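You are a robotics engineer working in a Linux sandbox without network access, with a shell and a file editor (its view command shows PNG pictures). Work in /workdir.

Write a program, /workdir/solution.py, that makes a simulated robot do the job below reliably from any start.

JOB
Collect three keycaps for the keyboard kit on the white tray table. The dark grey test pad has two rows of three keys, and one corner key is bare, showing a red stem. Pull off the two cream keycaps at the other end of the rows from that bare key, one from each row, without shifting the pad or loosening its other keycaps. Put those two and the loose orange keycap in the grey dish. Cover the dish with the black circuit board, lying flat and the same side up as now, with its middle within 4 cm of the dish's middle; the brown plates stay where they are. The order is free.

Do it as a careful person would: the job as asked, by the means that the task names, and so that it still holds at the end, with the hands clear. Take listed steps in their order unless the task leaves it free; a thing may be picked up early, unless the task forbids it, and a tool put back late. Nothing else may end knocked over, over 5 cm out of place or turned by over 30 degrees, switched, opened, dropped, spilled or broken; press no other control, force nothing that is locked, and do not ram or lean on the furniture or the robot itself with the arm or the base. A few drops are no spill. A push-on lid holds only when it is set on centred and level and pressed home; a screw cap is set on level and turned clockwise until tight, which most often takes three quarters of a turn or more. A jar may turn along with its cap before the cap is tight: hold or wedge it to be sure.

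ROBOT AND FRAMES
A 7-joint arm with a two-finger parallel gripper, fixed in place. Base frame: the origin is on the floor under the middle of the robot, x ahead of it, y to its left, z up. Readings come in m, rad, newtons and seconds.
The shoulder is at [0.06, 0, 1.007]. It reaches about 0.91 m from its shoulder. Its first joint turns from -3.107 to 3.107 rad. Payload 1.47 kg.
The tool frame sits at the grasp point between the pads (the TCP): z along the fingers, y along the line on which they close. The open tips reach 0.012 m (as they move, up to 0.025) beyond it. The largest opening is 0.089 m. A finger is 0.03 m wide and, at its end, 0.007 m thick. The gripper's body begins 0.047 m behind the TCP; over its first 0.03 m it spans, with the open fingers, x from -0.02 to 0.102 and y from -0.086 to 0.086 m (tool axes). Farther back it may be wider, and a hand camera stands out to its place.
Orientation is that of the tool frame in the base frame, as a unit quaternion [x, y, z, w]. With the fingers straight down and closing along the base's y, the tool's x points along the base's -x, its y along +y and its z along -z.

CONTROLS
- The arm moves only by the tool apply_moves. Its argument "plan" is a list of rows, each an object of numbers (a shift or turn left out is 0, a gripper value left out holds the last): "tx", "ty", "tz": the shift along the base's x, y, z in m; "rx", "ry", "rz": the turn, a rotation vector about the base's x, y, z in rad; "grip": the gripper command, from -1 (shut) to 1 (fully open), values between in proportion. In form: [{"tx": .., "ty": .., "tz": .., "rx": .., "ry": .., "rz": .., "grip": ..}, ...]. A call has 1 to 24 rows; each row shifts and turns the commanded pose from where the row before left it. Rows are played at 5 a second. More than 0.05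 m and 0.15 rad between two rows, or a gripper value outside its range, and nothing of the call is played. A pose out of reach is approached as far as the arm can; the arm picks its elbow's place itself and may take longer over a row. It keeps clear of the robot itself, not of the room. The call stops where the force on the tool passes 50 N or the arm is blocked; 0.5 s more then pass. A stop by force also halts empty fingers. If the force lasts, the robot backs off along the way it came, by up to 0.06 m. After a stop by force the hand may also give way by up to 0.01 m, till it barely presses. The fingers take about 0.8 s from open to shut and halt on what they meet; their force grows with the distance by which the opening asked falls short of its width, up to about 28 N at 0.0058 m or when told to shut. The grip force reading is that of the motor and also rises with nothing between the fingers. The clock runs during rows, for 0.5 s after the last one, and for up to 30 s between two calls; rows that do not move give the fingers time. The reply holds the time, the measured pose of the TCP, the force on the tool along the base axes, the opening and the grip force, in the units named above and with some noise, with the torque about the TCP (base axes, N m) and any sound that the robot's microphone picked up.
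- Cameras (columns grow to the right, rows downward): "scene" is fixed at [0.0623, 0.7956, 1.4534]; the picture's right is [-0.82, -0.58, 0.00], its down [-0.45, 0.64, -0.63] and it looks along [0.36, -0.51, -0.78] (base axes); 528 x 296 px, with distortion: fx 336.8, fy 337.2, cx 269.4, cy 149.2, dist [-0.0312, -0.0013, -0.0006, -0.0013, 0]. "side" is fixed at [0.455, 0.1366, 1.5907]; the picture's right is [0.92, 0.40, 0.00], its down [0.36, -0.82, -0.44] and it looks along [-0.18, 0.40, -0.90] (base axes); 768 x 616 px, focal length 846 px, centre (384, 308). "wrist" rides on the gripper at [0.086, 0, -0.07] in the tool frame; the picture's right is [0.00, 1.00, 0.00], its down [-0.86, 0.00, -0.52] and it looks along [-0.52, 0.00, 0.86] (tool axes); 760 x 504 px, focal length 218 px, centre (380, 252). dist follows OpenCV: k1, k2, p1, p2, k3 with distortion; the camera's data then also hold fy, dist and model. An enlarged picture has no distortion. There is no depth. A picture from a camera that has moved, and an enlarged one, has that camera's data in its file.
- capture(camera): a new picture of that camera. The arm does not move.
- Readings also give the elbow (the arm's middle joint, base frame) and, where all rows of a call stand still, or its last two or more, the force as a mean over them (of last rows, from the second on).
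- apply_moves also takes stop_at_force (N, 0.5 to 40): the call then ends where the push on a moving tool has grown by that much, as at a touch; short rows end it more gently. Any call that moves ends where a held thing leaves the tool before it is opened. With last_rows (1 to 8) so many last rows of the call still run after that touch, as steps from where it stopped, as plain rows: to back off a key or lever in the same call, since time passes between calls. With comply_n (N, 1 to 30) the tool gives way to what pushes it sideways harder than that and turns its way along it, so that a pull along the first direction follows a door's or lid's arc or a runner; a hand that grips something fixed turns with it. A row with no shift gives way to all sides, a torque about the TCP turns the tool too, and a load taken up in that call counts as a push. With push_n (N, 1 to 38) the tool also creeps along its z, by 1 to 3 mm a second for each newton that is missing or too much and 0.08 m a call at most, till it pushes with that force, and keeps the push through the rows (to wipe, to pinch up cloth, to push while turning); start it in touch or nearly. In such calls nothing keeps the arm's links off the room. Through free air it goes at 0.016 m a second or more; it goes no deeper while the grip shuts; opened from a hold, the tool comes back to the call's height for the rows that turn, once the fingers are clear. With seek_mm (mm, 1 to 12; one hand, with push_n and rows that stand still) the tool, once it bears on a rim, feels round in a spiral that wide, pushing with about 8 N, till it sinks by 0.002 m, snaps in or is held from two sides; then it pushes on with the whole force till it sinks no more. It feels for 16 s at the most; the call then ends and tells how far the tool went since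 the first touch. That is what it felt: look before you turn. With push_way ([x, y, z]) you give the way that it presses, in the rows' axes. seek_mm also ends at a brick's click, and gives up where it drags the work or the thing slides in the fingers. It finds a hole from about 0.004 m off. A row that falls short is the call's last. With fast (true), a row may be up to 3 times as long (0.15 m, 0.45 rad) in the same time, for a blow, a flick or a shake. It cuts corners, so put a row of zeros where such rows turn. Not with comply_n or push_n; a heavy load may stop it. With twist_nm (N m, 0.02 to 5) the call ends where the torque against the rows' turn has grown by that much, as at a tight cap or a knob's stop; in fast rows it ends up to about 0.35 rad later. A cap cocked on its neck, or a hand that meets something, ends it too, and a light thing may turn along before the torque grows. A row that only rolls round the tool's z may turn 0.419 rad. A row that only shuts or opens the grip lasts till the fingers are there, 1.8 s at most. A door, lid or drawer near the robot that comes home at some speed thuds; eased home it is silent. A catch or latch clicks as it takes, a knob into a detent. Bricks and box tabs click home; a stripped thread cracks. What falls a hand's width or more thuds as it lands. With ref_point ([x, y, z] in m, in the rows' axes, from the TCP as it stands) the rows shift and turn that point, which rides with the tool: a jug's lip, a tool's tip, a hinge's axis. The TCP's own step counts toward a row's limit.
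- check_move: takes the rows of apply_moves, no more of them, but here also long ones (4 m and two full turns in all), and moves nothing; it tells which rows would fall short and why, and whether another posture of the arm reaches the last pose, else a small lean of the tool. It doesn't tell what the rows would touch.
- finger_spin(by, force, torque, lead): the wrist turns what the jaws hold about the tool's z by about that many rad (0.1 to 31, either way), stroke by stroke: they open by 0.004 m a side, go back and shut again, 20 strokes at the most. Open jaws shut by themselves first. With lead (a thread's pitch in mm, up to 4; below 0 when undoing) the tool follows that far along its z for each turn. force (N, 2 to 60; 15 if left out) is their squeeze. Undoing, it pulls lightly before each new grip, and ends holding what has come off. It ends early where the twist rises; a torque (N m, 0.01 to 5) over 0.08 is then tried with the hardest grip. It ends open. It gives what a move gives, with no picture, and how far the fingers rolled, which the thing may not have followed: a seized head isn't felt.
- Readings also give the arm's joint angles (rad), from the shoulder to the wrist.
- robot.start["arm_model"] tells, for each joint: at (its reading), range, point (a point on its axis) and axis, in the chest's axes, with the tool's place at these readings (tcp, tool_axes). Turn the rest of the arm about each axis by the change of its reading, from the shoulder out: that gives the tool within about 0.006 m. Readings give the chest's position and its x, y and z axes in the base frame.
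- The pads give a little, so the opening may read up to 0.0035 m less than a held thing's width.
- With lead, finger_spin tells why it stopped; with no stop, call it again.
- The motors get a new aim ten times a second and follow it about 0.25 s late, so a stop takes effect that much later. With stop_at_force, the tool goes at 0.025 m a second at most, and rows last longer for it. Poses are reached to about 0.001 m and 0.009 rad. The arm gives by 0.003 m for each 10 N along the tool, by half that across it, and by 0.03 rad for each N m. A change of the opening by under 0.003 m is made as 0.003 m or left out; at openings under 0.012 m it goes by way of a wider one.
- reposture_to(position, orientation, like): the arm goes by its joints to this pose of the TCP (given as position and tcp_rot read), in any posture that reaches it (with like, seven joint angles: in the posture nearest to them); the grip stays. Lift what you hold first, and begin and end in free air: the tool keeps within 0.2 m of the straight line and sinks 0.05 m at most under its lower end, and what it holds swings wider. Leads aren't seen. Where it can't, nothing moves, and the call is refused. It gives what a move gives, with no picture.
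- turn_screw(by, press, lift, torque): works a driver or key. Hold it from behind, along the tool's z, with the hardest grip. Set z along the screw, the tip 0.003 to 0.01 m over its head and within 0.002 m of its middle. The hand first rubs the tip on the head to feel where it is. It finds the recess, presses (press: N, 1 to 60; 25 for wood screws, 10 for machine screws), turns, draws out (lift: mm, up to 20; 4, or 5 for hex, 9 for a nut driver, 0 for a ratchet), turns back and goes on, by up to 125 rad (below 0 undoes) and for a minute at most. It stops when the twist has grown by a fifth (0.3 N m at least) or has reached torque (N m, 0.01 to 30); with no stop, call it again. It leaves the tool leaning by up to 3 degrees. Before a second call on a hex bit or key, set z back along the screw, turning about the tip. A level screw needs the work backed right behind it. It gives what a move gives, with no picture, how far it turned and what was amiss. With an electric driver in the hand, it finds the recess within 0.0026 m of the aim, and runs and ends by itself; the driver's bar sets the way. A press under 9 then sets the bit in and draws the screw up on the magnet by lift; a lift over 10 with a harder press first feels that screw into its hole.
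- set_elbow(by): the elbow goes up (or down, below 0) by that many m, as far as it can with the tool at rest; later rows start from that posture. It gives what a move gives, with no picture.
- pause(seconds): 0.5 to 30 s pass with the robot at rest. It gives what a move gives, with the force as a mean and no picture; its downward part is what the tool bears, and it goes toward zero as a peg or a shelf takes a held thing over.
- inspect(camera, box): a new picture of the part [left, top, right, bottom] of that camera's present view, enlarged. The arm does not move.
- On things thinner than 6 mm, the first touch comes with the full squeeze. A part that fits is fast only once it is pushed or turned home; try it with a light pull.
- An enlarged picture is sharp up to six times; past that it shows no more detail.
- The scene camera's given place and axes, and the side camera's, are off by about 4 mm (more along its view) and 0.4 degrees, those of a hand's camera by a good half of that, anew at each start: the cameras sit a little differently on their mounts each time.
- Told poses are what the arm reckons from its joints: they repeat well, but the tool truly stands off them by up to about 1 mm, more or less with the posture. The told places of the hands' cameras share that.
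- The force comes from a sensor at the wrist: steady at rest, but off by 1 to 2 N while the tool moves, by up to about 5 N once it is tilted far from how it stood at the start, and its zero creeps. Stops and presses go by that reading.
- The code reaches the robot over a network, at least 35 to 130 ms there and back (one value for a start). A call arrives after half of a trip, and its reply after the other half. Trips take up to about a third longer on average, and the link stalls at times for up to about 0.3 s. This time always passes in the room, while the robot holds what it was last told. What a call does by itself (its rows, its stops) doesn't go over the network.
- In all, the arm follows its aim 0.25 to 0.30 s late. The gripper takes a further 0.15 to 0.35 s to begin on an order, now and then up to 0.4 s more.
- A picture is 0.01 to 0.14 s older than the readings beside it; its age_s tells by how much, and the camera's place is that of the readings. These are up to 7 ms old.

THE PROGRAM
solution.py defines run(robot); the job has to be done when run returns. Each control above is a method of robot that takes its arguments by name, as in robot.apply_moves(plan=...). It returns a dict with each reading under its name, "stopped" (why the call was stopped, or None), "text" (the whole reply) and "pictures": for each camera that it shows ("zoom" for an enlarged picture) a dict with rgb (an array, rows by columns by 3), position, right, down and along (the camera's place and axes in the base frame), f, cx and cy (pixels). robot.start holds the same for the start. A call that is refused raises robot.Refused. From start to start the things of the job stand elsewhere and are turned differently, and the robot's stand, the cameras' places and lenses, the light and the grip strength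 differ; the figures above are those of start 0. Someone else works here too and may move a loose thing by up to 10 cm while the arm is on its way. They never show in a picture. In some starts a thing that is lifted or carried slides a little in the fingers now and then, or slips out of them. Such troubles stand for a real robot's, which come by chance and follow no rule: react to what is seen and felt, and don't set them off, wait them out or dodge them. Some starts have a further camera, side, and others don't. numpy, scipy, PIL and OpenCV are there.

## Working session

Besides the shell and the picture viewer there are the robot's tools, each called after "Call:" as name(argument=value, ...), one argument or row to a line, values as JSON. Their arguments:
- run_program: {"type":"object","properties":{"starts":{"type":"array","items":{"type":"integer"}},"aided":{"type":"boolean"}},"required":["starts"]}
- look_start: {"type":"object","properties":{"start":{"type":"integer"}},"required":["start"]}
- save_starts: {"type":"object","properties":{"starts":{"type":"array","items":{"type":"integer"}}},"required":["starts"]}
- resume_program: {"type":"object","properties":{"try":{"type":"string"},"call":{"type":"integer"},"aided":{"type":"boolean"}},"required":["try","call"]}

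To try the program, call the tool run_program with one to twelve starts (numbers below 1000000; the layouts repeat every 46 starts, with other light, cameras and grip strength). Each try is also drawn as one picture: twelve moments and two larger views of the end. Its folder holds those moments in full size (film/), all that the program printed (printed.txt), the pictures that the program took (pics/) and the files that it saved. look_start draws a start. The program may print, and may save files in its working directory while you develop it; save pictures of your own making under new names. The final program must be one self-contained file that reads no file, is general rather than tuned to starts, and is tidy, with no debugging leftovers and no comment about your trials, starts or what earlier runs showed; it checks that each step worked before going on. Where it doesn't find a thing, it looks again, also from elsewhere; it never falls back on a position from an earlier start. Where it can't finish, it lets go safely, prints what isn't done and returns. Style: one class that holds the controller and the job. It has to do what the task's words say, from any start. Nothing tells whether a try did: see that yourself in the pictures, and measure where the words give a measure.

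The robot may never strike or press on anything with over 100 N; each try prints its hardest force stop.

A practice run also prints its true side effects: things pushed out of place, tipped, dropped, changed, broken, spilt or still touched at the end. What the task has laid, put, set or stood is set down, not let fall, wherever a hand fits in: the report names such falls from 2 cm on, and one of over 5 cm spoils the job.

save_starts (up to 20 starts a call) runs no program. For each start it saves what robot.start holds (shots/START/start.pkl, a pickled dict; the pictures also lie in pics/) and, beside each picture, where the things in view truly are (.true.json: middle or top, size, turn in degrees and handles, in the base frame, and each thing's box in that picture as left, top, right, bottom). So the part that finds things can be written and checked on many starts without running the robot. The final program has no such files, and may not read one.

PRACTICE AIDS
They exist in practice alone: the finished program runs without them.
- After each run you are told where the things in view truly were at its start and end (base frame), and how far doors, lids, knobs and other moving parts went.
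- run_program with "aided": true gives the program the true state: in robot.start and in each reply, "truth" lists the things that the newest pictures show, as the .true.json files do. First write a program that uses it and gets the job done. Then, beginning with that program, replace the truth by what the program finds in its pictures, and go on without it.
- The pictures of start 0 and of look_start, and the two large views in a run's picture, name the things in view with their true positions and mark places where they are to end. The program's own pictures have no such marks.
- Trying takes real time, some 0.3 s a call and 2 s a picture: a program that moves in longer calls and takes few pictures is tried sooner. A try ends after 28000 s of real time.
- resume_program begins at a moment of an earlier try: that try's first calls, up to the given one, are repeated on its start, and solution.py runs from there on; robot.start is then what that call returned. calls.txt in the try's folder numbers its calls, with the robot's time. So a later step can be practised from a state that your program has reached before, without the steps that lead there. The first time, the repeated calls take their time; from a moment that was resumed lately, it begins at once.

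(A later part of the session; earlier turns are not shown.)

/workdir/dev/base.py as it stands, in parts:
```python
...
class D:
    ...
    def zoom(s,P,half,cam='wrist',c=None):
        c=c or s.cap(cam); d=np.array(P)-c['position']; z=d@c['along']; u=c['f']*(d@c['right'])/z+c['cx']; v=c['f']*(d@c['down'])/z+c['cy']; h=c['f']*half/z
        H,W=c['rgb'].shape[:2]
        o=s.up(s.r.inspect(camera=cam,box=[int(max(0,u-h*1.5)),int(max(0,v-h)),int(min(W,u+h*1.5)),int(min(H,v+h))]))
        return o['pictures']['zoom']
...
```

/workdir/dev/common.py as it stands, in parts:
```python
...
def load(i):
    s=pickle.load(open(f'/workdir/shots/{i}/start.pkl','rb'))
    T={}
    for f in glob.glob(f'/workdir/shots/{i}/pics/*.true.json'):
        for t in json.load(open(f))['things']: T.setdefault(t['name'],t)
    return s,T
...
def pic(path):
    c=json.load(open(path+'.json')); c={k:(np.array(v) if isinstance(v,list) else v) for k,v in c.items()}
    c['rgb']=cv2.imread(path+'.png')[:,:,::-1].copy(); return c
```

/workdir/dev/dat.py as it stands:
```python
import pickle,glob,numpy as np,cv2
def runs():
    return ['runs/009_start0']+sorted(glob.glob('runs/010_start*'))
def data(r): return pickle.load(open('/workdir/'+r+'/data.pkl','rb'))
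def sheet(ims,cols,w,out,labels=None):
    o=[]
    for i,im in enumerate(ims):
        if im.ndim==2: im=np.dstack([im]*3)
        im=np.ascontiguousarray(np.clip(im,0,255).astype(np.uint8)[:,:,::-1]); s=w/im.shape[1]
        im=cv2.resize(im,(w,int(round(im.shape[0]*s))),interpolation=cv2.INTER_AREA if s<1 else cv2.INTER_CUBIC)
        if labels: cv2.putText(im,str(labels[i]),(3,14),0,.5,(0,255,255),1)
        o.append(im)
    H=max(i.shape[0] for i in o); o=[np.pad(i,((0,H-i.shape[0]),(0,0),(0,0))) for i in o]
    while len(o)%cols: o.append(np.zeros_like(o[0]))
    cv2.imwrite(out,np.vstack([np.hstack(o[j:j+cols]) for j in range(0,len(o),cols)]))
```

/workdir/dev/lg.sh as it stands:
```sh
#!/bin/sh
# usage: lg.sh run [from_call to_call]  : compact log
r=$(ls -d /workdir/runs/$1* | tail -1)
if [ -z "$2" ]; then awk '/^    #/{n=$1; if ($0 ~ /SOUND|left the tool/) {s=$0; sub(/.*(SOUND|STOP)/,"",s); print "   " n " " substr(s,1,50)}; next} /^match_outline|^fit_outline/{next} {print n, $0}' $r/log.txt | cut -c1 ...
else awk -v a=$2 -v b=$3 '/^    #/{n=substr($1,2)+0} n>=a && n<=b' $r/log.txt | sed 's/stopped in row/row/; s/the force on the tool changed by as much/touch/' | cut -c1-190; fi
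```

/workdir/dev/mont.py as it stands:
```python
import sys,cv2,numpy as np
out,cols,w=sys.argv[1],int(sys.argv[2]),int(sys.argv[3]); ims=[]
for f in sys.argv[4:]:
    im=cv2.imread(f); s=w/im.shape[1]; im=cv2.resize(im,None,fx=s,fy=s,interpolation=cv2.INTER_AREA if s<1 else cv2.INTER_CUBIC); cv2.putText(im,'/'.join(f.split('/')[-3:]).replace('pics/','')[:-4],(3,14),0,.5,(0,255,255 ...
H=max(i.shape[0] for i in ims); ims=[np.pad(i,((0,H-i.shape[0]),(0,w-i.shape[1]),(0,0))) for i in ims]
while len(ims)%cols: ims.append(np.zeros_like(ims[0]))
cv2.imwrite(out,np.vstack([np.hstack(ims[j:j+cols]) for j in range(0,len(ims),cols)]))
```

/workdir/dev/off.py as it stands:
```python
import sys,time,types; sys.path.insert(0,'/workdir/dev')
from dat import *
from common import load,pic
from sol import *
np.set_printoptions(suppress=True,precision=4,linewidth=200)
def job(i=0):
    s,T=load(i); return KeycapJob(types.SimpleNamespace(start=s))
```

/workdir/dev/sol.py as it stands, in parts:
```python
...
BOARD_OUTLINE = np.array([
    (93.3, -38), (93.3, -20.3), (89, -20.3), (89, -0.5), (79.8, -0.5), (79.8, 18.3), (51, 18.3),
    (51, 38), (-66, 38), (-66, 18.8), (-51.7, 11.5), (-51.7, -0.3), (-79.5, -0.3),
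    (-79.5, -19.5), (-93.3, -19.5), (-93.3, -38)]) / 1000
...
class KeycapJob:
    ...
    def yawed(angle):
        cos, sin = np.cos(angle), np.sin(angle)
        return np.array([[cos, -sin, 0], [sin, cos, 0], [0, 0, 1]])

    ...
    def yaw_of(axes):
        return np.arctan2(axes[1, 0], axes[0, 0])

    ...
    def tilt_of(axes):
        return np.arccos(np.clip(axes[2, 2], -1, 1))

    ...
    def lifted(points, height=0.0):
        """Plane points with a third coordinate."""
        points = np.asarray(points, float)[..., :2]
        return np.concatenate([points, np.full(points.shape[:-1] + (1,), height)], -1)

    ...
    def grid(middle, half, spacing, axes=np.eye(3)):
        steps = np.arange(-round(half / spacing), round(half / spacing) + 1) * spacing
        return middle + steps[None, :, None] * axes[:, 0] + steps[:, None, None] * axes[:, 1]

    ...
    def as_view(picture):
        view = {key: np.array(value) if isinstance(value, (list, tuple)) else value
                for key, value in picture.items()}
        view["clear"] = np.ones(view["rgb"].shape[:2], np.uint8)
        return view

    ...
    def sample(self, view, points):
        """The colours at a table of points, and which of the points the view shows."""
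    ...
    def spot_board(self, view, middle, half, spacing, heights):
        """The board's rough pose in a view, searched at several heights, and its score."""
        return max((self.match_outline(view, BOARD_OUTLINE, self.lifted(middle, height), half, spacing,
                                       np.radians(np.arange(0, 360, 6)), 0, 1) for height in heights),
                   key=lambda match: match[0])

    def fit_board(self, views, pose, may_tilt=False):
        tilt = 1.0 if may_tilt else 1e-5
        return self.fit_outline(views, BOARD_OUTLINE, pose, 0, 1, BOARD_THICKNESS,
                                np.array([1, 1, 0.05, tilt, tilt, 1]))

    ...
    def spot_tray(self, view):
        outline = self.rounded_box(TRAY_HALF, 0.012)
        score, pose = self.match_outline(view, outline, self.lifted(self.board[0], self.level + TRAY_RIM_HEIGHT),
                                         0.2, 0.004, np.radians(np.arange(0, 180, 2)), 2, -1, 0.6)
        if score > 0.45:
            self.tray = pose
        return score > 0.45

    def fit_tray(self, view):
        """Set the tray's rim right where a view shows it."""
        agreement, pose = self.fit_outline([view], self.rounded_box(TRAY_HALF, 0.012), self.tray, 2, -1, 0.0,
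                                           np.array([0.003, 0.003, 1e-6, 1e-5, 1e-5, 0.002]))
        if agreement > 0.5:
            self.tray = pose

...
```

Call:
run_program(
  starts=[0,3,7,10,26,41],
  aided=true,
)

```text
start 0: the program ran to its end; ended at 575 s after 291 calls; force stops 0; side effects: none; picture: runs/051_start0/film.png
truly, at the start (base frame, m): keycap four middle [0.466, 0.493, 0.767], turned -78.0 degrees; test dish top [0.397, 0.504, 0.744], turned -93.0 degrees; keycap one middle [0.484, 0.497, 0.769], turned -78.0 degrees; orange keycap middle [0.349, 0.373, 0.744], turned 158.0 degrees; black circuit board middle [0.286, 0.518, 0.747], turned -90.0 degrees; grey test dish middle [0.397, 0.504, 0.749], turned -93.0 degrees; six-key test pad middle [0.505, 0.482, 0.757], turned -78.0 degrees; test key six middle [0.474, 0.456, 0.763], slid to -0.0 (shut 0.0, open 0.004); keycap three middle [0.492, 0.46, 0.769], turned -78.0 degrees; keycap five middle [0.47, 0.474, 0.767], turned -78.0 degrees; keycap two middle [0.488, 0.478, 0.769], turned -78.0 degrees; striped scarf middle [0.706, 0.171, 0.776]; brown stepped plate middle [0.286, 0.516, 0.744], turned -90.0 degrees
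truly, at the end (base frame, m): keycap four middle [0.397, 0.472, 0.748], turned -94.0 degrees; test dish top [0.392, 0.505, 0.744], turned -93.0 degrees; keycap one middle [0.402, 0.502, 0.748], turned -93.0 degrees; orange keycap middle [0.349, 0.373, 0.744], turned 158.0 degrees; black circuit board middle [0.287, 0.518, 0.747], turned -90.0 degrees; grey test dish middle [0.392, 0.505, 0.749], turned -93.0 degrees; six-key test pad middle [0.509, 0.482, 0.757], turned -78.0 degrees; marked grey pouch middle [0.395, 0.706, 0.745], turned -103.0 degrees; narrow red and cream diode strip middle [0.284, 0.655, 0.742], turned -177.0 degrees; curved light strip middle [0.33, 0.7, 0.741], turned -99.0 degrees; labelled clear parts bag middle [0.412, 0.705, 0.743]; wide pink and cream diode strip middle [0.419, 0.699, 0.742], turned -124.0 degrees; rubber feet strip middle [0.371, 0.714, 0.741], turned -99.0 degrees; brown stepped plate middle [0.286, 0.516, 0.744], turned -90.0 degrees; wide clear parts bag middle [0.286, 0.683, 0.743]; test key four middle [0.47, 0.493, 0.763], slid to -0.0 (shut 0.0, open 0.004)
truly, parts that move: test key six slides from 0 (shut) to 4 (open) mm: -0 at the start, -0 to -0 on the way, -0 at the end; test key four slides from 0 (shut) to 4 (open) mm: -0 at the start, -0 to 2.1 on the way, -0 at the end; test key one slides from 0 (shut) to 4 (open) mm: -0 at the start, -0 to -0 on the way, -0 at the end
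Not done: the dish does not hold all three keycaps.
pad+ nudge+ loosen loosen loosen pull+ put+ loosen pull+ put+ pick- pick- pick- pick- pick- pick- pick- pick-
t=575 calls=291 level=0.7399

start 3: the program ran to its end; ended at 337 s after 233 calls; force stops 0; side effects: none; picture: runs/051_start3/film.png
truly, at the start (base frame, m): keycap four middle [0.551, 0.465, 0.765], turned 0.0 degrees; test dish top [0.455, 0.55, 0.744], turned -90.0 degrees; keycap one middle [0.551, 0.484, 0.765], turned 0.0 degrees; orange keycap middle [0.493, 0.442, 0.744], turned 58.0 degrees; black circuit board middle [0.337, 0.568, 0.747], turned -90.0 degrees; grey test dish middle [0.455, 0.55, 0.749], turned -90.0 degrees; six-key test pad middle [0.57, 0.5, 0.751], turned 0.0 degrees; kitchen scale middle [0.07, 0.43, 0.749], turned -90.0 degrees; kitchen scale tare button middle [-0.016, 0.375, 0.759], slid to -0.0 (shut 0.0, open 0.002); brown stepped plate middle [0.336, 0.566, 0.744], turned -90.0 degrees; brown stepped plate middle [0.336, 0.566, 0.741], turned -90.0 degrees; black probe middle [0.057, 0.626, 0.745], turned 0.0 degrees; sponge middle [-0.15, 0.375, 0.756]; red probe middle [0.057, 0.671, 0.745], turned -1.0 degrees; audio jack middle [0.293, 0.707, 0.743], turned -97.0 degrees; reset switch middle [0.285, 0.715, 0.743], turned -114.0 degrees
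truly, at the end (base frame, m): keycap four middle [0.45, 0.577, 0.748], turned 3.0 degrees; test dish top [0.458, 0.596, 0.744], turned -86.0 degrees; keycap one middle [0.445, 0.611, 0.748], turned 4.0 degrees; orange keycap middle [0.477, 0.568, 0.748], turned 1.0 degrees; black circuit board middle [0.369, 0.572, 0.747], turned -90.0 degrees; grey test dish middle [0.458, 0.596, 0.749], turned -86.0 degrees; six-key test pad middle [0.569, 0.502, 0.751], turned -1.0 degrees; brown stepped plate middle [0.339, 0.567, 0.744], turned -91.0 degrees; brown stepped plate middle [0.339, 0.567, 0.741], turned -91.0 degrees; six-key test pad cord middle [0.58, 0.586, 0.767]; six-key test pad plug middle [0.57, 0.65, 0.761], turned 0.0 degrees; test key one middle [0.55, 0.486, 0.762], slid to -0.0 (shut 0.0, open 0.004); narrow red and cream diode strip middle [0.334, 0.705, 0.742], turned -177.0 degrees; test key four middle [0.549, 0.467, 0.762], slid to -0.0 (shut 0.0, open 0.004); keycap two middle [0.569, 0.486, 0.765], turned -1.0 degrees; wide clear parts bag middle [0.336, 0.733, 0.743]
truly, parts that move: kitchen scale tare button slides from 0 (shut) to 2 (open) mm: -0 at the start, -0 to -0 on the way, -0 at the end; test key six slides from 0 (shut) to 4 (open) mm: -0 at the start, -0 to -0 on the way, -0 at the end; test key four slides from 0 (shut) to 4 (open) mm: -0 at the start, -0 to 0.7 on the way, -0 at the end; test key one slides from 0 (shut) to 4 (open) mm: -0 at the start, -0 to -0 on the way, -0 at the end
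Not done: the board does not lie flat on the middle of the dish.
pad+ loosen pull+ put+ pull+ put+ pick+ put+ lift+ lay nudge+ lift- nudge+ lift- nudge+ lift- nudge+ lift-
t=337 calls=233 level=0.7399

start 7: the program ran to its end; ended at 276 s after 189 calls; force stops 0; side effects: none; picture: runs/051_start7/film.png
truly, at the start (base frame, m): keycap four middle [0.544, 0.439, 0.766], turned -90.0 degrees; test dish top [0.455, 0.5, 0.744], turned -90.0 degrees; keycap one middle [0.563, 0.439, 0.766], turned -90.0 degrees; orange keycap middle [0.48, 0.393, 0.744], turned -30.0 degrees; black circuit board middle [0.337, 0.518, 0.747], turned -90.0 degrees; grey test dish middle [0.455, 0.5, 0.749], turned -90.0 degrees; six-key test pad middle [0.58, 0.421, 0.752], turned -90.0 degrees; kitchen scale middle [0.07, 0.38, 0.749], turned -90.0 degrees; black probe middle [0.057, 0.576, 0.745], turned 0.0 degrees; red probe middle [0.057, 0.621, 0.745], turned -1.0 degrees; kitchen scale tare button middle [-0.016, 0.325, 0.759], slid to -0.0 (shut 0.0, open 0.002); brown stepped plate middle [0.336, 0.516, 0.744], turned -90.0 degrees; brown stepped plate middle [0.336, 0.516, 0.741], turned -90.0 degrees; meter dial middle [0.068, 0.72, 0.777], turned to 0.0 degrees (shut 0.0, open 100.0); green multimeter middle [0.08, 0.72, 0.755], turned -90.0 degrees; audio jack middle [0.293, 0.657, 0.743], turned -97.0 degrees
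truly, at the end (base frame, m): keycap four middle [0.465, 0.469, 0.748], turned -90.0 degrees; test dish top [0.455, 0.5, 0.744], turned -90.0 degrees; keycap one middle [0.464, 0.499, 0.748], turned -89.0 degrees; orange keycap middle [0.44, 0.527, 0.748], turned 0.0 degrees; black circuit board middle [0.461, 0.506, 0.759], turned -93.0 degrees; grey test dish middle [0.455, 0.5, 0.749], turned -90.0 degrees; six-key test pad middle [0.582, 0.42, 0.753], turned -90.0 degrees; brown stepped plate middle [0.341, 0.518, 0.744], turned -91.0 degrees; brown stepped plate middle [0.341, 0.518, 0.741], turned -91.0 degrees; narrow red and cream diode strip middle [0.334, 0.655, 0.742], turned -177.0 degrees; curved light strip middle [0.381, 0.7, 0.741], turned -99.0 degrees; marked grey pouch middle [0.445, 0.706, 0.745], turned -103.0 degrees; wide clear parts bag middle [0.336, 0.683, 0.743]; square grey pouch middle [0.34, 0.698, 0.746], turned -84.0 degrees; labelled clear parts bag middle [0.462, 0.705, 0.743]; wide pink and cream diode strip middle [0.469, 0.699, 0.742], turned -124.0 degrees
truly, parts that move: kitchen scale tare button slides from 0 (shut) to 2 (open) mm: -0 at the start, -0 to -0 on the way, -0 at the end; meter dial turns from 0 (shut) to 100 (open) degrees: 0 at the start, 0 to 0 on the way, 0 at the end; test key six slides from 0 (shut) to 4 (open) mm: -0 at the start, -0 to -0 on the way, -0 at the end; test key four slides from 0 (shut) to 4 (open) mm: -0 at the start, -0 to 0.8 on the way, -0 at the end; test key one slides from 0 (shut) to 4 (open) mm: -0 at the start, -0 to -0 on the way, -0 at the end
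Not done: the board does not lie flat on the middle of the dish.
pad+ loosen pull+ put+ pull+ put+ pick+ put+ lift+ lay
t=276 calls=189 level=0.7401

start 10: the program ran to its end; ended at 292 s after 195 calls; force stops 0; side effects: none; picture: runs/051_start10/film.png
truly, at the start (base frame, m): keycap four middle [0.514, 0.432, 0.765], turned 100.0 degrees; test dish top [0.355, 0.5, 0.744], turned -90.0 degrees; keycap one middle [0.495, 0.429, 0.765], turned 100.0 degrees; orange keycap middle [0.368, 0.415, 0.744], turned 83.0 degrees; black circuit board middle [0.237, 0.518, 0.747], turned -90.0 degrees; grey test dish middle [0.355, 0.5, 0.749], turned -90.0 degrees; six-key test pad middle [0.476, 0.445, 0.751], turned 100.0 degrees; brown stepped plate middle [0.236, 0.516, 0.744], turned -90.0 degrees; brown stepped plate middle [0.236, 0.516, 0.741], turned -90.0 degrees; six-key test pad cord middle [0.437, 0.499, 0.762]; keycap two middle [0.492, 0.448, 0.765], turned 100.0 degrees; keycap three middle [0.489, 0.466, 0.765], turned 100.0 degrees; kitchen scale middle [-0.03, 0.38, 0.749], turned -90.0 degrees; keycap five middle [0.511, 0.451, 0.765], turned 100.0 degrees; narrow red and cream diode strip middle [0.234, 0.655, 0.742], turned -177.0 degrees; audio jack middle [0.193, 0.657, 0.743], turned -97.0 degrees
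truly, at the end (base frame, m): keycap four middle [0.361, 0.528, 0.748], turned 90.0 degrees; test dish top [0.353, 0.5, 0.744], turned -91.0 degrees; keycap one middle [0.359, 0.483, 0.748], turned 90.0 degrees; orange keycap middle [0.334, 0.515, 0.748], turned 90.0 degrees; black circuit board middle [0.356, 0.504, 0.759], turned -95.0 degrees; grey test dish middle [0.353, 0.5, 0.749], turned -91.0 degrees; six-key test pad middle [0.478, 0.445, 0.751], turned 98.0 degrees; marked grey pouch middle [0.345, 0.706, 0.745], turned -103.0 degrees; labelled clear parts bag middle [0.362, 0.705, 0.743]; wide pink and cream diode strip middle [0.369, 0.699, 0.742], turned -124.0 degrees; six-key test pad plug middle [0.471, 0.6, 0.761], turned -5.0 degrees; curved light strip middle [0.281, 0.7, 0.741], turned -99.0 degrees; rubber feet strip middle [0.321, 0.714, 0.741], turned -99.0 degrees; narrow red and cream diode strip middle [0.234, 0.655, 0.742], turned -177.0 degrees; small hex key middle [0.271, 0.711, 0.742], turned -95.0 degrees; audio jack middle [0.322, 0.733, 0.743], turned -94.0 degrees
truly, parts that move: test key six slides from 0 (shut) to 4 (open) mm: -0 at the start, -0 to -0 on the way, -0 at the end; test key one slides from 0 (shut) to 4 (open) mm: -0 at the start, -0 to -0 on the way, -0 at the end; test key four slides from 0 (shut) to 4 (open) mm: -0 at the start, -0 to -0 on the way, -0 at the end
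Not done: the board does not lie flat on the middle of the dish.
pad+ loosen pull+ put+ pull+ put+ pick+ put+ lift+ lay
t=292 calls=195 level=0.7401

start 26: the program ran to its end; ended at 293 s after 197 calls; force stops 0; side effects: none; picture: runs/051_start26/film.png
truly, at the start (base frame, m): keycap four middle [0.551, 0.465, 0.765], turned 0.0 degrees; test dish top [0.444, 0.601, 0.744], turned -90.0 degrees; keycap one middle [0.551, 0.484, 0.765], turned 0.0 degrees; orange keycap middle [0.465, 0.46, 0.744], turned -130.0 degrees; black circuit board middle [0.337, 0.568, 0.747], turned -90.0 degrees; grey test dish middle [0.444, 0.601, 0.749], turned -90.0 degrees; six-key test pad middle [0.57, 0.5, 0.751], turned 0.0 degrees; kitchen scale middle [0.07, 0.43, 0.749], turned -90.0 degrees; kitchen scale tare button middle [-0.016, 0.375, 0.759], slid to -0.0 (shut 0.0, open 0.002); brown stepped plate middle [0.336, 0.566, 0.744], turned -90.0 degrees; brown stepped plate middle [0.336, 0.566, 0.741], turned -90.0 degrees
truly, at the end (base frame, m): keycap four middle [0.437, 0.58, 0.748], turned 0.0 degrees; test dish top [0.444, 0.601, 0.744], turned -90.0 degrees; keycap one middle [0.431, 0.604, 0.748], turned -90.0 degrees; orange keycap middle [0.465, 0.576, 0.748], turned -180.0 degrees; black circuit board middle [0.451, 0.601, 0.759], turned -92.0 degrees; grey test dish middle [0.444, 0.601, 0.749], turned -90.0 degrees; six-key test pad middle [0.569, 0.498, 0.751], turned 0.0 degrees; test key one middle [0.55, 0.482, 0.762], slid to -0.0 (shut 0.0, open 0.004); six-key test pad cord middle [0.579, 0.584, 0.766]; brown stepped plate middle [0.34, 0.567, 0.744], turned -90.0 degrees; keycap two middle [0.569, 0.482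, 0.765], turned 0.0 degrees; test key four middle [0.55, 0.463, 0.762], slid to -0.0 (shut 0.0, open 0.004); brown stepped plate middle [0.34, 0.567, 0.741], turned -90.0 degrees; six-key test pad plug middle [0.57, 0.649, 0.761], turned -1.0 degrees; keycap five middle [0.569, 0.463, 0.765], turned 0.0 degrees; keycap three middle [0.588, 0.482, 0.765], turned 0.0 degrees
truly, parts that move: kitchen scale tare button slides from 0 (shut) to 2 (open) mm: -0 at the start, -0 to -0 on the way, -0 at the end; test key six slides from 0 (shut) to 4 (open) mm: -0 at the start, -0 to -0 on the way, -0 at the end; test key four slides from 0 (shut) to 4 (open) mm: -0 at the start, -0 to 1.1 on the way, -0 at the end; test key one slides from 0 (shut) to 4 (open) mm: -0 at the start, -0 to -0 on the way, -0 at the end
Done.
pad+ loosen pull+ put+ pull+ put+ pick- pick+ put+ lift+ lay
t=293 calls=197 level=0.7403

start 41: the program ran to its end; ended at 340 s after 216 calls; force stops 0; side effects: none; picture: runs/051_start41/film.png
truly, at the start (base frame, m): keycap four middle [0.513, 0.47, 0.765], turned 101.0 degrees; test dish top [0.353, 0.5, 0.744], turned -90.0 degrees; keycap one middle [0.495, 0.466, 0.765], turned 101.0 degrees; orange keycap middle [0.304, 0.372, 0.744], turned 21.0 degrees; black circuit board middle [0.236, 0.518, 0.747], turned -90.0 degrees; grey test dish middle [0.353, 0.5, 0.749], turned -90.0 degrees; six-key test pad middle [0.475, 0.482, 0.751], turned 101.0 degrees; black probe middle [-0.043, 0.576, 0.745], turned 0.0 degrees; kitchen scale middle [-0.03, 0.38, 0.749], turned -90.0 degrees; red probe middle [-0.043, 0.621, 0.745], turned -1.0 degrees; meter dial middle [-0.032, 0.72, 0.777], turned to 0.0 degrees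 (shut 0.0, open 100.0); brown stepped plate middle [0.236, 0.516, 0.744], turned -90.0 degrees; brown stepped plate middle [0.236, 0.516, 0.741], turned -90.0 degrees; green multimeter middle [-0.02, 0.72, 0.755], turned -90.0 degrees; audio jack middle [0.193, 0.657, 0.743], turned -97.0 degrees; reset switch middle [0.185, 0.665, 0.743], turned -114.0 degrees
truly, at the end (base frame, m): keycap four middle [0.363, 0.534, 0.748], turned 90.0 degrees; test dish top [0.353, 0.5, 0.744], turned -90.0 degrees; keycap one middle [0.359, 0.484, 0.748], turned 90.0 degrees; orange keycap middle [0.341, 0.515, 0.748], turned 89.0 degrees; black circuit board middle [0.362, 0.509, 0.759], turned -93.0 degrees; grey test dish middle [0.353, 0.5, 0.749], turned -90.0 degrees; six-key test pad middle [0.477, 0.484, 0.751], turned 98.0 degrees; marked grey pouch middle [0.345, 0.706, 0.745], turned -103.0 degrees; labelled clear parts bag middle [0.362, 0.705, 0.743]; wide pink and cream diode strip middle [0.369, 0.699, 0.742], turned -124.0 degrees; six-key test pad plug middle [0.47, 0.602, 0.761], turned 1.0 degrees; curved light strip middle [0.28, 0.7, 0.741], turned -99.0 degrees; rubber feet strip middle [0.321, 0.714, 0.741], turned -99.0 degrees; narrow red and cream diode strip middle [0.234, 0.655, 0.742], turned -177.0 degrees; small hex key middle [0.271, 0.711, 0.742], turned -95.0 degrees; six-key test pad cord middle [0.432, 0.526, 0.759]
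truly, parts that move: meter dial turns from 0 (shut) to 100 (open) degrees: 0 at the start, 0 to 0 on the way, 0 at the end; test key six slides from 0 (shut) to 4 (open) mm: -0 at the start, -0 to -0 on the way, -0 at the end; test key one slides from 0 (shut) to 4 (open) mm: -0 at the start, -0 to 0.5 on the way, -0 at the end; test key four slides from 0 (shut) to 4 (open) mm: -0 at the start, -0 to -0 on the way, -0 at the end
Not done: the board does not lie flat on the middle of the dish.
pad+ loosen pull+ put+ pad+ pull+ put+ pick+ put+ lift+ lay
t=340 calls=216 level=0.7399
```

```bash
cd /workdir; sh dev/lg.sh 051_start7 | grep -v TRUTH | tail -22; echo; sh dev/lg.sh 051_start0 | grep -v TRUTH | awk '/loosen|pop|snap|touch_down|plan_grasp|measure_cap|pick_cap|nudge/' | head -50
```

```text
#135 track_dish -> 0.0034
#137 touch_down -> 0.0005
#139 put_in_dish -> True
#143 track_dish -> 0.0034
#143 spot_caps -> ((0.9081,[0.4412, 0.5267, 0.7486],A(0.0,tilt 180.0)),(0.8823,[0.4652, 0.4727, 0.7525],A(4.7,tilt 150.0)),(0.8688,[0.4652, 0.5012, 0.7486],A(0.0,tilt 180
#143 find_dish -> True
#147 measure_board -> True
#147 plan_cover -> (0.0030,[0.4597, 0.5012, 0.7581],A(90.0,tilt 0.0))
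#151 track_dish -> 0.0015
#154 touch_down -> 0.0008
#160 lift_board -> True
#161 track_dish -> 0.0015
#161 plan_cover -> (0.0048,[0.4597, 0.5042, 0.7581],A(90.0,tilt 0.0))
#163 carry_board -> True
#166 track_dish -> None
#167 carry_board -> True
#168 track_dish -> 0.0000
#168 plan_cover -> (0.0048,[0.4597, 0.5042, 0.7581],A(90.0,tilt 0.0))
#169 carry_board -> True
#172 track_dish -> None
#174 lay_board -> None
#180 measure_board -> False

#19 touch_down -> -0.0029
#33 touch_down -> 0.0019
#44 plan_nudge -> (0.0060,A(87.0,tilt 0.0))
#55 loosen_caps -> None
#65 touch_down -> 0.0013
   #66  pop, pop
   #69  snap
#71 loosen_caps -> None
#82 touch_down -> 0.0014
   #83  pop
   #86  snap
#88 loosen_caps -> None
#99 touch_down -> 0.0004
#111 touch_down -> 0.0059
#127 touch_down -> 0.0008
   #128  pop
#133 loosen_caps -> None
#154 touch_down -> 0.0033
#169 measure_cap -> ([0.3499, 0.3722, 0.7444],A(70.0,tilt 0.0))
#169 pick_cap -> False
#179 measure_cap -> ([0.3514, 0.3727, 0.7444],A(65.0,tilt 180.0))
#179 pick_cap -> False
#189 measure_cap -> ([0.3514, 0.3727, 0.7444],A(65.0,tilt 180.0))
#189 pick_cap -> False
#199 measure_cap -> ([0.3494, 0.3727, 0.7444],A(65.0,tilt 0.0))
#199 pick_cap -> False
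#215 measure_cap -> ([0.2829, 0.4562, 0.752],A(85.0,tilt 180.0))
#215 plan_grasp -> ([0.2829, 0.4562, 0.752],A(175.0,tilt 0.0),0.0260)
#218 measure_cap -> None
#218 pick_cap -> False
#229 measure_cap -> ([0.2825, 0.4569, 0.752],A(0.0,tilt 180.0))
#229 plan_grasp -> ([0.2825, 0.4569, 0.752],A(-90.0,tilt 0.0),0.0260)
#232 measure_cap -> None
#232 pick_cap -> False
#243 measure_cap -> ([0.2827, 0.456, 0.752],A(0.0,tilt 180.0))
#243 plan_grasp -> ([0.2887, 0.456, 0.752],A(180.0,tilt 0.0),0.0260)
#246 measure_cap -> None
#246 pick_cap -> False
#257 measure_cap -> ([0.2838, 0.4556, 0.7559],A(4.7,tilt 150.0))
#257 plan_grasp -> ([0.2838, 0.4556, 0.7559],A(110.0,tilt 0.0),0.0308)
#260 measure_cap -> None
#260 pick_cap -> False
```

```bash
cd /workdir; ls runs/051_start7/pics | tail -12; sed -n 1,30p dev/common.py | head -40; sh dev/lg.sh 051_start7 172 182 | grep -v TRUTH; sh dev/lg.sh 051_start3 160 178 | cut -c1-150| tail -32
```

```text
210_zoom.json
210_zoom.png
212_zoom.json
212_zoom.png
215_wrist.json
215_wrist.png
217_wrist.json
217_wrist.png
219_wrist.json
219_wrist.png
221_wrist.json
221_wrist.png
import json,pickle,glob,os,numpy as np,cv2
def load(i):
    s=pickle.load(open(f'/workdir/shots/{i}/start.pkl','rb'))
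    T={}
    for f in glob.glob(f'/workdir/shots/{i}/pics/*.true.json'):
        for t in json.load(open(f))['things']: T.setdefault(t['name'],t)
    return s,T
def project(c,P):
    P=np.atleast_2d(P)-np.array(c['position']); z=P@np.array(c['along']); x=P@np.array(c['right'])/z; y=P@np.array(c['down'])/z
    if 'dist' in c:
        k1,k2,p1,p2,k3=c['dist']; r=x*x+y*y; g=1+k1*r+k2*r*r+k3*r**3
        x,y=x*g+2*p1*x*y+p2*(r+2*x*x), y*g+p1*(r+2*y*y)+2*p2*x*y
    return np.stack([c['f']*x+c['cx'],c.get('fy',c['f'])*y+c['cy']],1),z
def ortho(c,x0,x1,y0,y1,z,res):
    xs=np.arange(x0,x1,res); ys=np.arange(y1,y0,-res); X,Y=np.meshgrid(xs,ys)
    uv,d=project(c,np.stack([X.ravel(),Y.ravel(),np.full(X.size,z)],1)); uv[d<0.01]=-10
    m=uv.reshape(*X.shape,2).astype(np.float32)
    return cv2.remap(c['rgb'],m[...,0]-.5,m[...,1]-.5,cv2.INTER_CUBIC)
def pic(path):
    c=json.load(open(path+'.json')); c={k:(np.array(v) if isinstance(v,list) else v) for k,v in c.items()}
    c['rgb']=cv2.imread(path+'.png')[:,:,::-1].copy(); return c
    #172 inspect {'camera': 'side', 'box': [295, 129, 668, 476]}
track_dish -> None
    #173 apply13 t253 p[0.4593, 0.5098, 0.7735] F[0.2, -0.2, 0.1] M[0.03, 0.06, -0.01] w0.0764 g22 j7 -0.76 STOP row 11: touch 
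    #174 apply2 t254 p[0.4589, 0.5092, 0.7736] F[0.09, -0.02, -0.3] M[0.02, 0.0, 0.01] w0.0819 g0 j7 -0.76
lay_board -> None
    #175 apply7 t256 p[0.4589, 0.5091, 0.7985] F[0.1, -0.2, -0.4] M[0.04, 0.01, 0.0] w0.0819 g0 j7 -0.75
    #176 apply2 t257 p[0.4588, 0.5099, 0.8258] F[0.2, -0.4, -0.3] M[0.07, 0.02, 0.0] w0.0819 g0 j7 -0.75
    #177 apply3 t259 p[0.4197, 0.4844, 0.8797] F[0.6, -0.1, -0.2] M[0.03, 0.09, 0.0] w0.0819 g0 j7 -0.73
    #178 inspect {'camera': 'wrist', 'box': [286, 0, 579, 304]}
    #179 apply4 t260 p[0.5007, 0.4846, 0.8793] F[0.2, -0.3, -0.5] M[0.04, 0.02, 0.0] w0.0819 g0 j7 -0.82
    #180 inspect {'camera': 'wrist', 'box': [180, 2, 473, 305]}
measure_board -> False
    #181 apply13 t264 p[0.4285, 0.4752, 0.9806] F[0.3, -0.2, -0.5] M[0.03, 0.04, 0.0] w0.0819 g0 j7 0.74
    #182 capture {'camera': 'wrist'}
lift_board -> True
    #163 capture {'camera': 'wrist'}
track_dish -> 0.0032
plan_cover -> (0.0045,[0.4548, 0.5936, 0.7579],A(88.0,tilt 0.0))
    #164 apply2 t246 p[0.3312, 0.5692, 0.7825] F[-0.5, 0.5, 0.1] M[-0.07, -0.07, -0.01] w0.0760 g28 j7 2.35
      TRUTH black circuit board ([0.333, 0.568, 0.768], -90.0, 1)
    #165 apply8 t247 p[0.3831, 0.5825, 0.7823] F[-0.8, 0.2, 0.7] M[-0.01, -0.1, 0.0] w0.0684 g0 j7 2.36 STOP row 4: the held thing left the tool; the 
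      TRUTH keycap four ([0.45, 0.577, 0.748], 3.0, 0)
      TRUTH keycap one ([0.445, 0.611, 0.748], 4.0, 0)
      TRUTH orange keycap ([0.477, 0.568, 0.748], 1.0, 0)
      TRUTH black circuit board ([0.369, 0.572, 0.747], -90.0, 0)
      TRUTH grey test dish ([0.458, 0.596, 0.749], -86.0, 0)
carry_board -> False
lay_board -> None
    #166 apply7 t249 p[0.3835, 0.5829, 0.8075] F[-0.4, 0.5, 0.3] M[-0.08, -0.06, -0.01] w0.0684 g0 j7 2.37
    #167 apply2 t250 p[0.3833, 0.5822, 0.8252] F[-0.3, 0.1, 0.3] M[-0.02, -0.03, 0.0] w0.0688 g0 j7 2.37
    #168 apply3 t251 p[0.3428, 0.5977, 0.8892] F[-0.8, 0.1, -0.1] M[-0.01, -0.12, -0.01] w0.0684 g0 j7 2.45
    #169 inspect {'camera': 'wrist', 'box': [182, 8, 471, 306]}
    #170 apply3 t252 p[0.4199, 0.5907, 0.8885] F[-0.4, 0.1, 0.3] M[-0.01, -0.07, 0.0] w0.0684 g0 j7 2.39
    #171 inspect {'camera': 'wrist', 'box': [281, 24, 565, 310]}
measure_board -> True
    #172 capture {'camera': 'wrist'}
track_dish -> 0.0129
dish_is_covered -> False
plan_cover -> (0.0030,[0.4625, 0.5927, 0.7579],A(94.0,tilt 0.0))
plan_nudge -> (0.0100,A(-86.0,tilt 0.0))
    #173 apply2 t256 p[0.4195, 0.5908, 0.8884] F[-0.58, 0.27, 0.39] M[-0.04, -0.07, 0.0] w0.0000 g22 j7 2.39
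    #174 apply4 t257 p[0.4658, 0.5728, 0.8249] F[-0.3, 0.2, 0.2] M[-0.03, -0.05, 0.0] w0.0000 g23 j7 2.26
    #175 apply3 t258 p[0.4779, 0.59, 0.8041] F[-0.4, 0.2, -0.1] M[-0.03, -0.06, 0.0] w0.0000 g23 j7 2.38
    #176 apply2 t259 p[0.4784, 0.5906, 0.8037] F[-0.3, 0.2, 0.1] M[-0.03, -0.04, -0.01] w0.0000 g23 j7 2.37
    #177 apply2 t260 p[0.4782, 0.5907, 0.8038] F[-0.5, 0.1, 0.4] M[-0.01, -0.06, -0.01] w0.0000 g22 j7 2.37
    #178 apply2 t262 p[0.4794, 0.5906, 0.8032] F[-0.2, 0.0, 0.2] M[0.01, -0.03, 0.0] w0.0000 g23 j7 2.37
```

```bash
cd /workdir; grep -n "TRUTH grey test dish" runs/051_start3/log.txt | awk '{print $1,$6,$7,$8}' | uniq -f1 | head; sh dev/lg.sh 051_start3 179 186 | grep -v TRUTH| cut -c1-150; sh dev/lg.sh 051_start3 | grep -B3 -A6 "TRUTH grey test dish (\[0.45[6-9]" | head -24 | cut -c1-130; cd runs/051_start7/pics; ls *zoom.png | tail -3; python3 /workdir/dev/mont.py /tmp/m.png 2 700 $(ls *zoom.png | tail -2)
```

```text
5: ([0.455, 0.55, 0.749],
71: ([0.451, 0.595, 0.749],
287: ([0.458, 0.596, 0.749],
    #179 apply5 t264 p[0.4774, 0.5887, 0.8329] F[-0.6, 0.1, 0.3] M[-0.01, -0.09, 0.0] w0.0000 g22 j7 2.38
    #180 apply2 t265 p[0.4774, 0.5887, 0.833] F[-0.68, 0.03, 0.27] M[-0.01, -0.1, -0.01] w0.0605 g0 j7 2.38
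    #181 apply3 t267 p[0.4231, 0.5995, 0.8482] F[-0.3, -0.3, 0.3] M[0.05, -0.04, -0.01] w0.0605 g0 j7 2.38
    #182 inspect {'camera': 'wrist', 'box': [230, 110, 439, 308]}
track_dish -> 0.0000
spot_caps -> ((0.8587,[0.4483, 0.5743, 0.7527],A(91.1,tilt 150.0)),(0.8294,[0.4423, 0.6073, 0.7523],A(-175.3,tilt 150.0)),(0.8207,[0.4738, 0.5653, 0.7
find_dish -> True
lift_board -> False
    #183 apply7 t273 p[0.4234, 0.5992, 0.8723] F[-0.1, -0.1, -0.1] M[0.02, -0.01, 0.0] w0.0605 g0 j7 2.39
    #184 apply2 t274 p[0.406, 0.5931, 0.8679] F[-0.3, 0.1, 0.5] M[-0.02, -0.04, -0.01] w0.0605 g0 j7 2.42
    #185 inspect {'camera': 'wrist', 'box': [284, 6, 576, 305]}
    #186 apply3 t275 p[0.3263, 0.5896, 0.8673] F[-0.4, 0.4, 0.6] M[-0.04, -0.05, 0.0] w0.0605 g0 j7 2.49
#165       TRUTH keycap one ([0.445, 0.611, 0.748], 4.0, 0)
#165       TRUTH orange keycap ([0.477, 0.568, 0.748], 1.0, 0)
#165       TRUTH black circuit board ([0.369, 0.572, 0.747], -90.0, 0)
#165       TRUTH grey test dish ([0.458, 0.596, 0.749], -86.0, 0)
#165 carry_board -> False
#165 lay_board -> None
#171 measure_board -> True
#172 track_dish -> 0.0129
#172 dish_is_covered -> False
#172 plan_cover -> (0.0030,[0.4625, 0.5927, 0.7579],A(94.0,tilt 0.0))
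204_zoom.png
210_zoom.png
212_zoom.png
```

View /tmp/m.png

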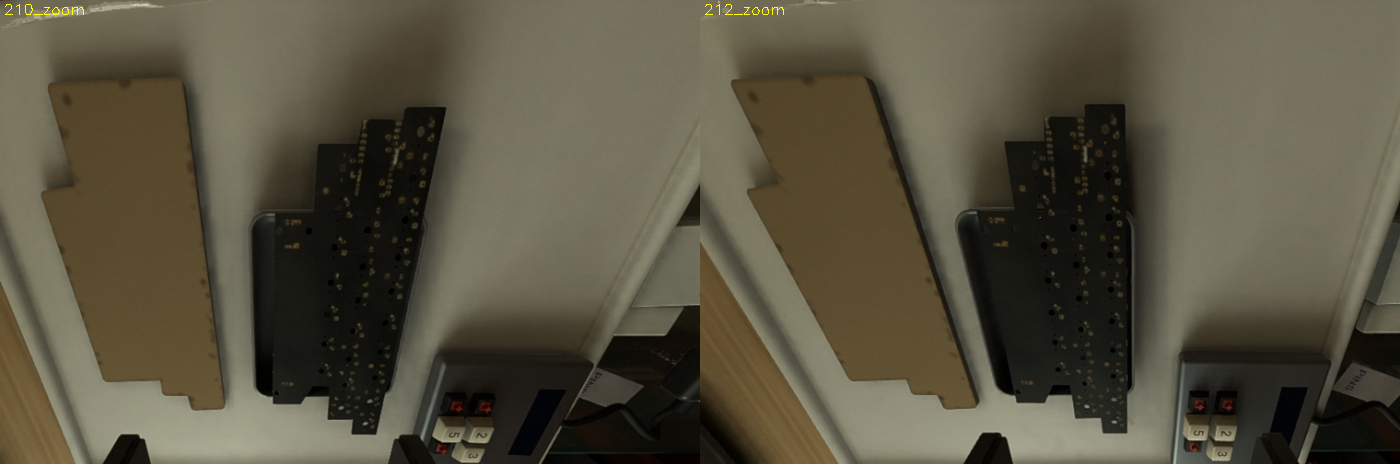

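```bash
cd /workdir/dev; cat > t3.py <<'E'
from off import *
import glob
for run,tr in (('051_start7',(0.461,0.506,0.759)),('051_start10',(0.356,0.504,0.759)),('051_start41',(0.362,0.509,0.759)),('051_start26',(0.451,0.601,0.759))):
    j=job(0); j.level=0.74
    V=[j.as_view(pic(f[:-4])) for f in sorted(glob.glob(f'/workdir/runs/{run}/pics/*zoom.png'))[-2:]]
    for v in V:
        sc,p=j.spot_board(v,np.array(tr),0.04,0.002,j.level+np.array([0.005,0.018])); print(run,'%.2f'%sc,p[0],round(np.degrees(j.yaw_of(p[1]))),end=' | ')
    for _ in range(3): a,p=j.fit_board(V,p,True)
    print('%.2f'%a,p[0],round(np.degrees(j.yaw_of(p[1])),1),round(np.degrees(j.tilt_of(p[1])),1))
E
python3 t3.py; sed -n 66,72p ../runs/051_start3/log.txt | cut -c1-140
```

```text
051_start7 0.58 [0.461 0.506 0.758] 90 | 051_start7 0.48 [0.463 0.506 0.758] 90 | 0.63 [0.4605 0.5062 0.7598] 89.6 0.9
051_start10 0.52 [0.344 0.494 0.758] 96 | 051_start10 0.50 [0.342 0.494 0.758] 96 | 0.29 [0.3463 0.5002 0.7592] 93.1 13.9
051_start41 0.57 [0.36  0.509 0.758] 90 | 051_start41 0.51 [0.36  0.511 0.758] 90 | 0.81 [0.3593 0.5095 0.7582] 89.6 1.0
051_start26 0.70 [0.451 0.599 0.758] 90 | 051_start26 0.66 [0.449 0.599 0.758] 90 | 0.71 [0.4489 0.5981 0.7615] 89.9 0.5
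    #45 apply2 t68 p[0.5344, 0.4751, 0.8489] F[-0.62, -0.03, 0.05] M[0.0, -0.1, 0.0] w0.0432 g0 j7 0.55
    #46 apply3 t69 p[0.5422, 0.4744, 0.8122] F[-0.1, -0.1, -0.1] M[0.02, -0.02, 0.0] w0.0432 g0 j7 0.54
    #47 inspect {'camera': 'wrist', 'box': [301, 155, 455, 296]}
track_pad -> True
    #48 apply3 t71 p[0.5423, 0.4747, 0.7982] F[-0.5, -0.4, -0.2] M[0.06, -0.06, 0.0] w0.0432 g0 j7 0.53
      TRUTH grey test dish ([0.451, 0.595, 0.749], -90.0, 0)
    #49 pause t72 p[0.5423, 0.4747, 0.7982] F[-0.63, -0.34, -0.22] M[0.05, -0.09, 0.0] w0.0432 g0 j7 0.53
```

```bash
cd /workdir; sh dev/lg.sh 051_start7 | grep "TRUTH black" | uniq -f1 | cut -c1-100;  sh dev/lg.sh 051_start10 | grep "TRUTH black\|plan_cover" | uniq -f1 | cut -c1-100; cd dev; cat > t3.py <<'E'
from off import *
import glob
run='051_start10'; j=job(0); j.level=0.74
V=[j.as_view(pic(f[:-4])) for f in sorted(glob.glob(f'/workdir/runs/{run}/pics/*zoom.png'))[-2:]]
out=[]
for v in V:
    pl=j.grid(np.array([0.356,0.504,0.7596]),0.11,0.0004); im=j.sample(v,pl)[0]
    im=np.ascontiguousarray((255*(im/255)**0.6).astype(np.uint8)[...,::-1])
    for yaw,c in ((85,(0,0,255)),(90,(0,255,0))):
        o=np.array([0.356,0.504,0])+j.lifted(BOARD_OUTLINE)@j.yawed(np.radians(yaw)).T
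        cv2.polylines(im,[np.round((o-pl[0,0])[:,:2]/0.0004).astype(np.int32)],True,c,1)
    out.append(im[::-1,90:-90])
cv2.imwrite('/tmp/m.png',np.hstack(out))
E
python3 t3.py
```

```text
       TRUTH black circuit board ([0.337, 0.518, 0.747], -90.0, 0)
#159       TRUTH black circuit board ([0.335, 0.519, 0.747], -90.0, 0)
#160       TRUTH black circuit board ([0.335, 0.517, 0.764], -90.0, 1)
#162       TRUTH black circuit board ([0.335, 0.517, 0.768], -90.0, 1)
#163       TRUTH black circuit board ([0.46, 0.506, 0.769], -92.0, 0)
#167       TRUTH black circuit board ([0.337, 0.519, 0.768], -90.0, 0)
#169       TRUTH black circuit board ([0.461, 0.506, 0.768], -93.0, 0)
#173       TRUTH black circuit board ([0.461, 0.507, 0.759], -93.0, 0)
       TRUTH black circuit board ([0.237, 0.518, 0.747], -90.0, 0)
#153 plan_cover -> (0.0030,[0.3577, 0.5004, 0.7581],A(90.0,tilt 0.0))
#166       TRUTH black circuit board ([0.235, 0.52, 0.747], -90.0, 0)
#167       TRUTH black circuit board ([0.234, 0.517, 0.764], -90.0, 1)
#168 plan_cover -> (0.0042,[0.3592, 0.5036, 0.7581],A(92.0,tilt 0.0))
#169       TRUTH black circuit board ([0.234, 0.518, 0.768], -90.0, 1)
#170       TRUTH black circuit board ([0.36, 0.506, 0.768], -91.0, 0)
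#174       TRUTH black circuit board ([0.237, 0.519, 0.769], -90.0, 0)
#175 plan_cover -> (0.0042,[0.3562, 0.5017, 0.7581],A(88.0,tilt 0.0))
#176       TRUTH black circuit board ([0.358, 0.504, 0.768], -94.0, 0)
#179       TRUTH black circuit board ([0.358, 0.504, 0.759], -94.0, 0)
#180       TRUTH black circuit board ([0.356, 0.504, 0.759], -95.0, 0)
```

View /tmp/m.png

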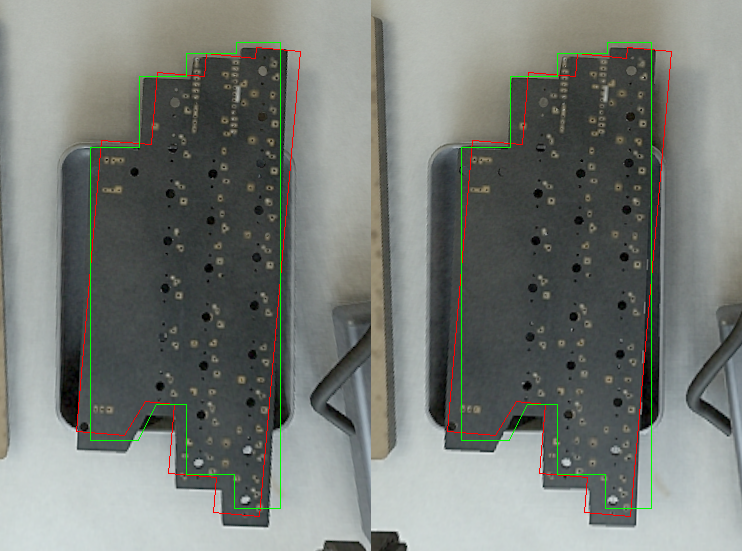

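```bash
cd /workdir; grep -m2 "find_tray\|spot_pad" runs/051_start0/log.txt; python3 - <<'E'
import json,glob
for f in sorted(glob.glob('/workdir/shots/0/pics/*.true.json'))[:1]:
    print([ (t['name'],t.get('centre') or t.get('top'),t.get('size')) for t in json.load(open(f))['things'] if 'tray' in t['name'] or 'table' in t['name']])
E
cd dev; sed -n 1,25p dat.py; cat > t4.py <<'E'
from off import *
import glob
F=sorted(glob.glob('/workdir/runs/051_start0/pics/*_wrist.png')); print(len(F),[f[-13:-10] for f in F])
j=job(0); j.board=(np.array([0.286,0.518,0.7476]),np.eye(3))
for lv in (0.74,0.72,0.76):
  j.level=lv
  for f in F[1:4]+F[-2:]:
    v=j.as_view(pic(f[:-4])); ok=j.spot_tray(v); a=j.tray[0].copy(); j.fit_tray(v); print(lv,f[-13:-10],ok,a,j.tray[0],round(np.degrees(j.yaw_of(j.tray[1])),1))
E
python3 t4.py
```

```text
find_tray -> True
spot_pad -> ([0.4798, 0.476, 0.77],A(-81.0,tilt 0.0))
[]
import pickle,glob,numpy as np,cv2
def runs():
    return ['runs/009_start0']+sorted(glob.glob('runs/010_start*'))
def data(r): return pickle.load(open('/workdir/'+r+'/data.pkl','rb'))
def sheet(ims,cols,w,out,labels=None):
    o=[]
    for i,im in enumerate(ims):
        if im.ndim==2: im=np.dstack([im]*3)
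        im=np.ascontiguousarray(np.clip(im,0,255).astype(np.uint8)[:,:,::-1]); s=w/im.shape[1]
        im=cv2.resize(im,(w,int(round(im.shape[0]*s))),interpolation=cv2.INTER_AREA if s<1 else cv2.INTER_CUBIC)
        if labels: cv2.putText(im,str(labels[i]),(3,14),0,.5,(0,255,255),1)
        o.append(im)
    H=max(i.shape[0] for i in o); o=[np.pad(i,((0,H-i.shape[0]),(0,0),(0,0))) for i in o]
    while len(o)%cols: o.append(np.zeros_like(o[0]))
    cv2.imwrite(out,np.vstack([np.hstack(o[j:j+cols]) for j in range(0,len(o),cols)]))
15 ['000', '003', '007', '048', '133', '182', '197', '208', '218', '229', '240', '262', '277', '292', '307']
0.74 003 True [0.398 0.61  0.755] [0.3962 0.6103 0.755 ] 0.0
0.74 007 True [0.398 0.594 0.755] [0.398 0.594 0.755] 0.0
0.74 048 True [0.402 0.59  0.755] [0.3996 0.592  0.755 ] -0.1
0.74 292 True [0.402 0.59  0.755] [0.3992 0.5918 0.755 ] -0.1
0.74 307 True [0.402 0.59  0.755] [0.3991 0.5918 0.755 ] 0.0
0.72 003 True [0.398 0.618 0.735] [0.3958 0.6244 0.735 ] 0.1
0.72 007 True [0.414 0.618 0.735] [0.42   0.6262 0.735 ] 0.2
0.72 048 True [0.382 0.614 0.735] [0.3824 0.6207 0.735 ] -0.1
0.72 292 True [0.382 0.614 0.735] [0.382  0.6207 0.735 ] -0.1
0.72 307 True [0.382 0.614 0.735] [0.382  0.6214 0.735 ] -0.1
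0.76 003 True [0.402 0.582 0.775] [0.3964 0.5837 0.775 ] 0.1
0.76 007 True [0.382 0.582 0.775] [0.3849 0.578  0.775 ] 0.2
0.76 048 True [0.418 0.578 0.775] [0.4167 0.5732 0.775 ] -0.1
0.76 292 True [0.418 0.578 0.775] [0.4164 0.5731 0.775 ] -0.1
0.76 307 True [0.418 0.578 0.775] [0.4162 0.5742 0.775 ] -0.0
```

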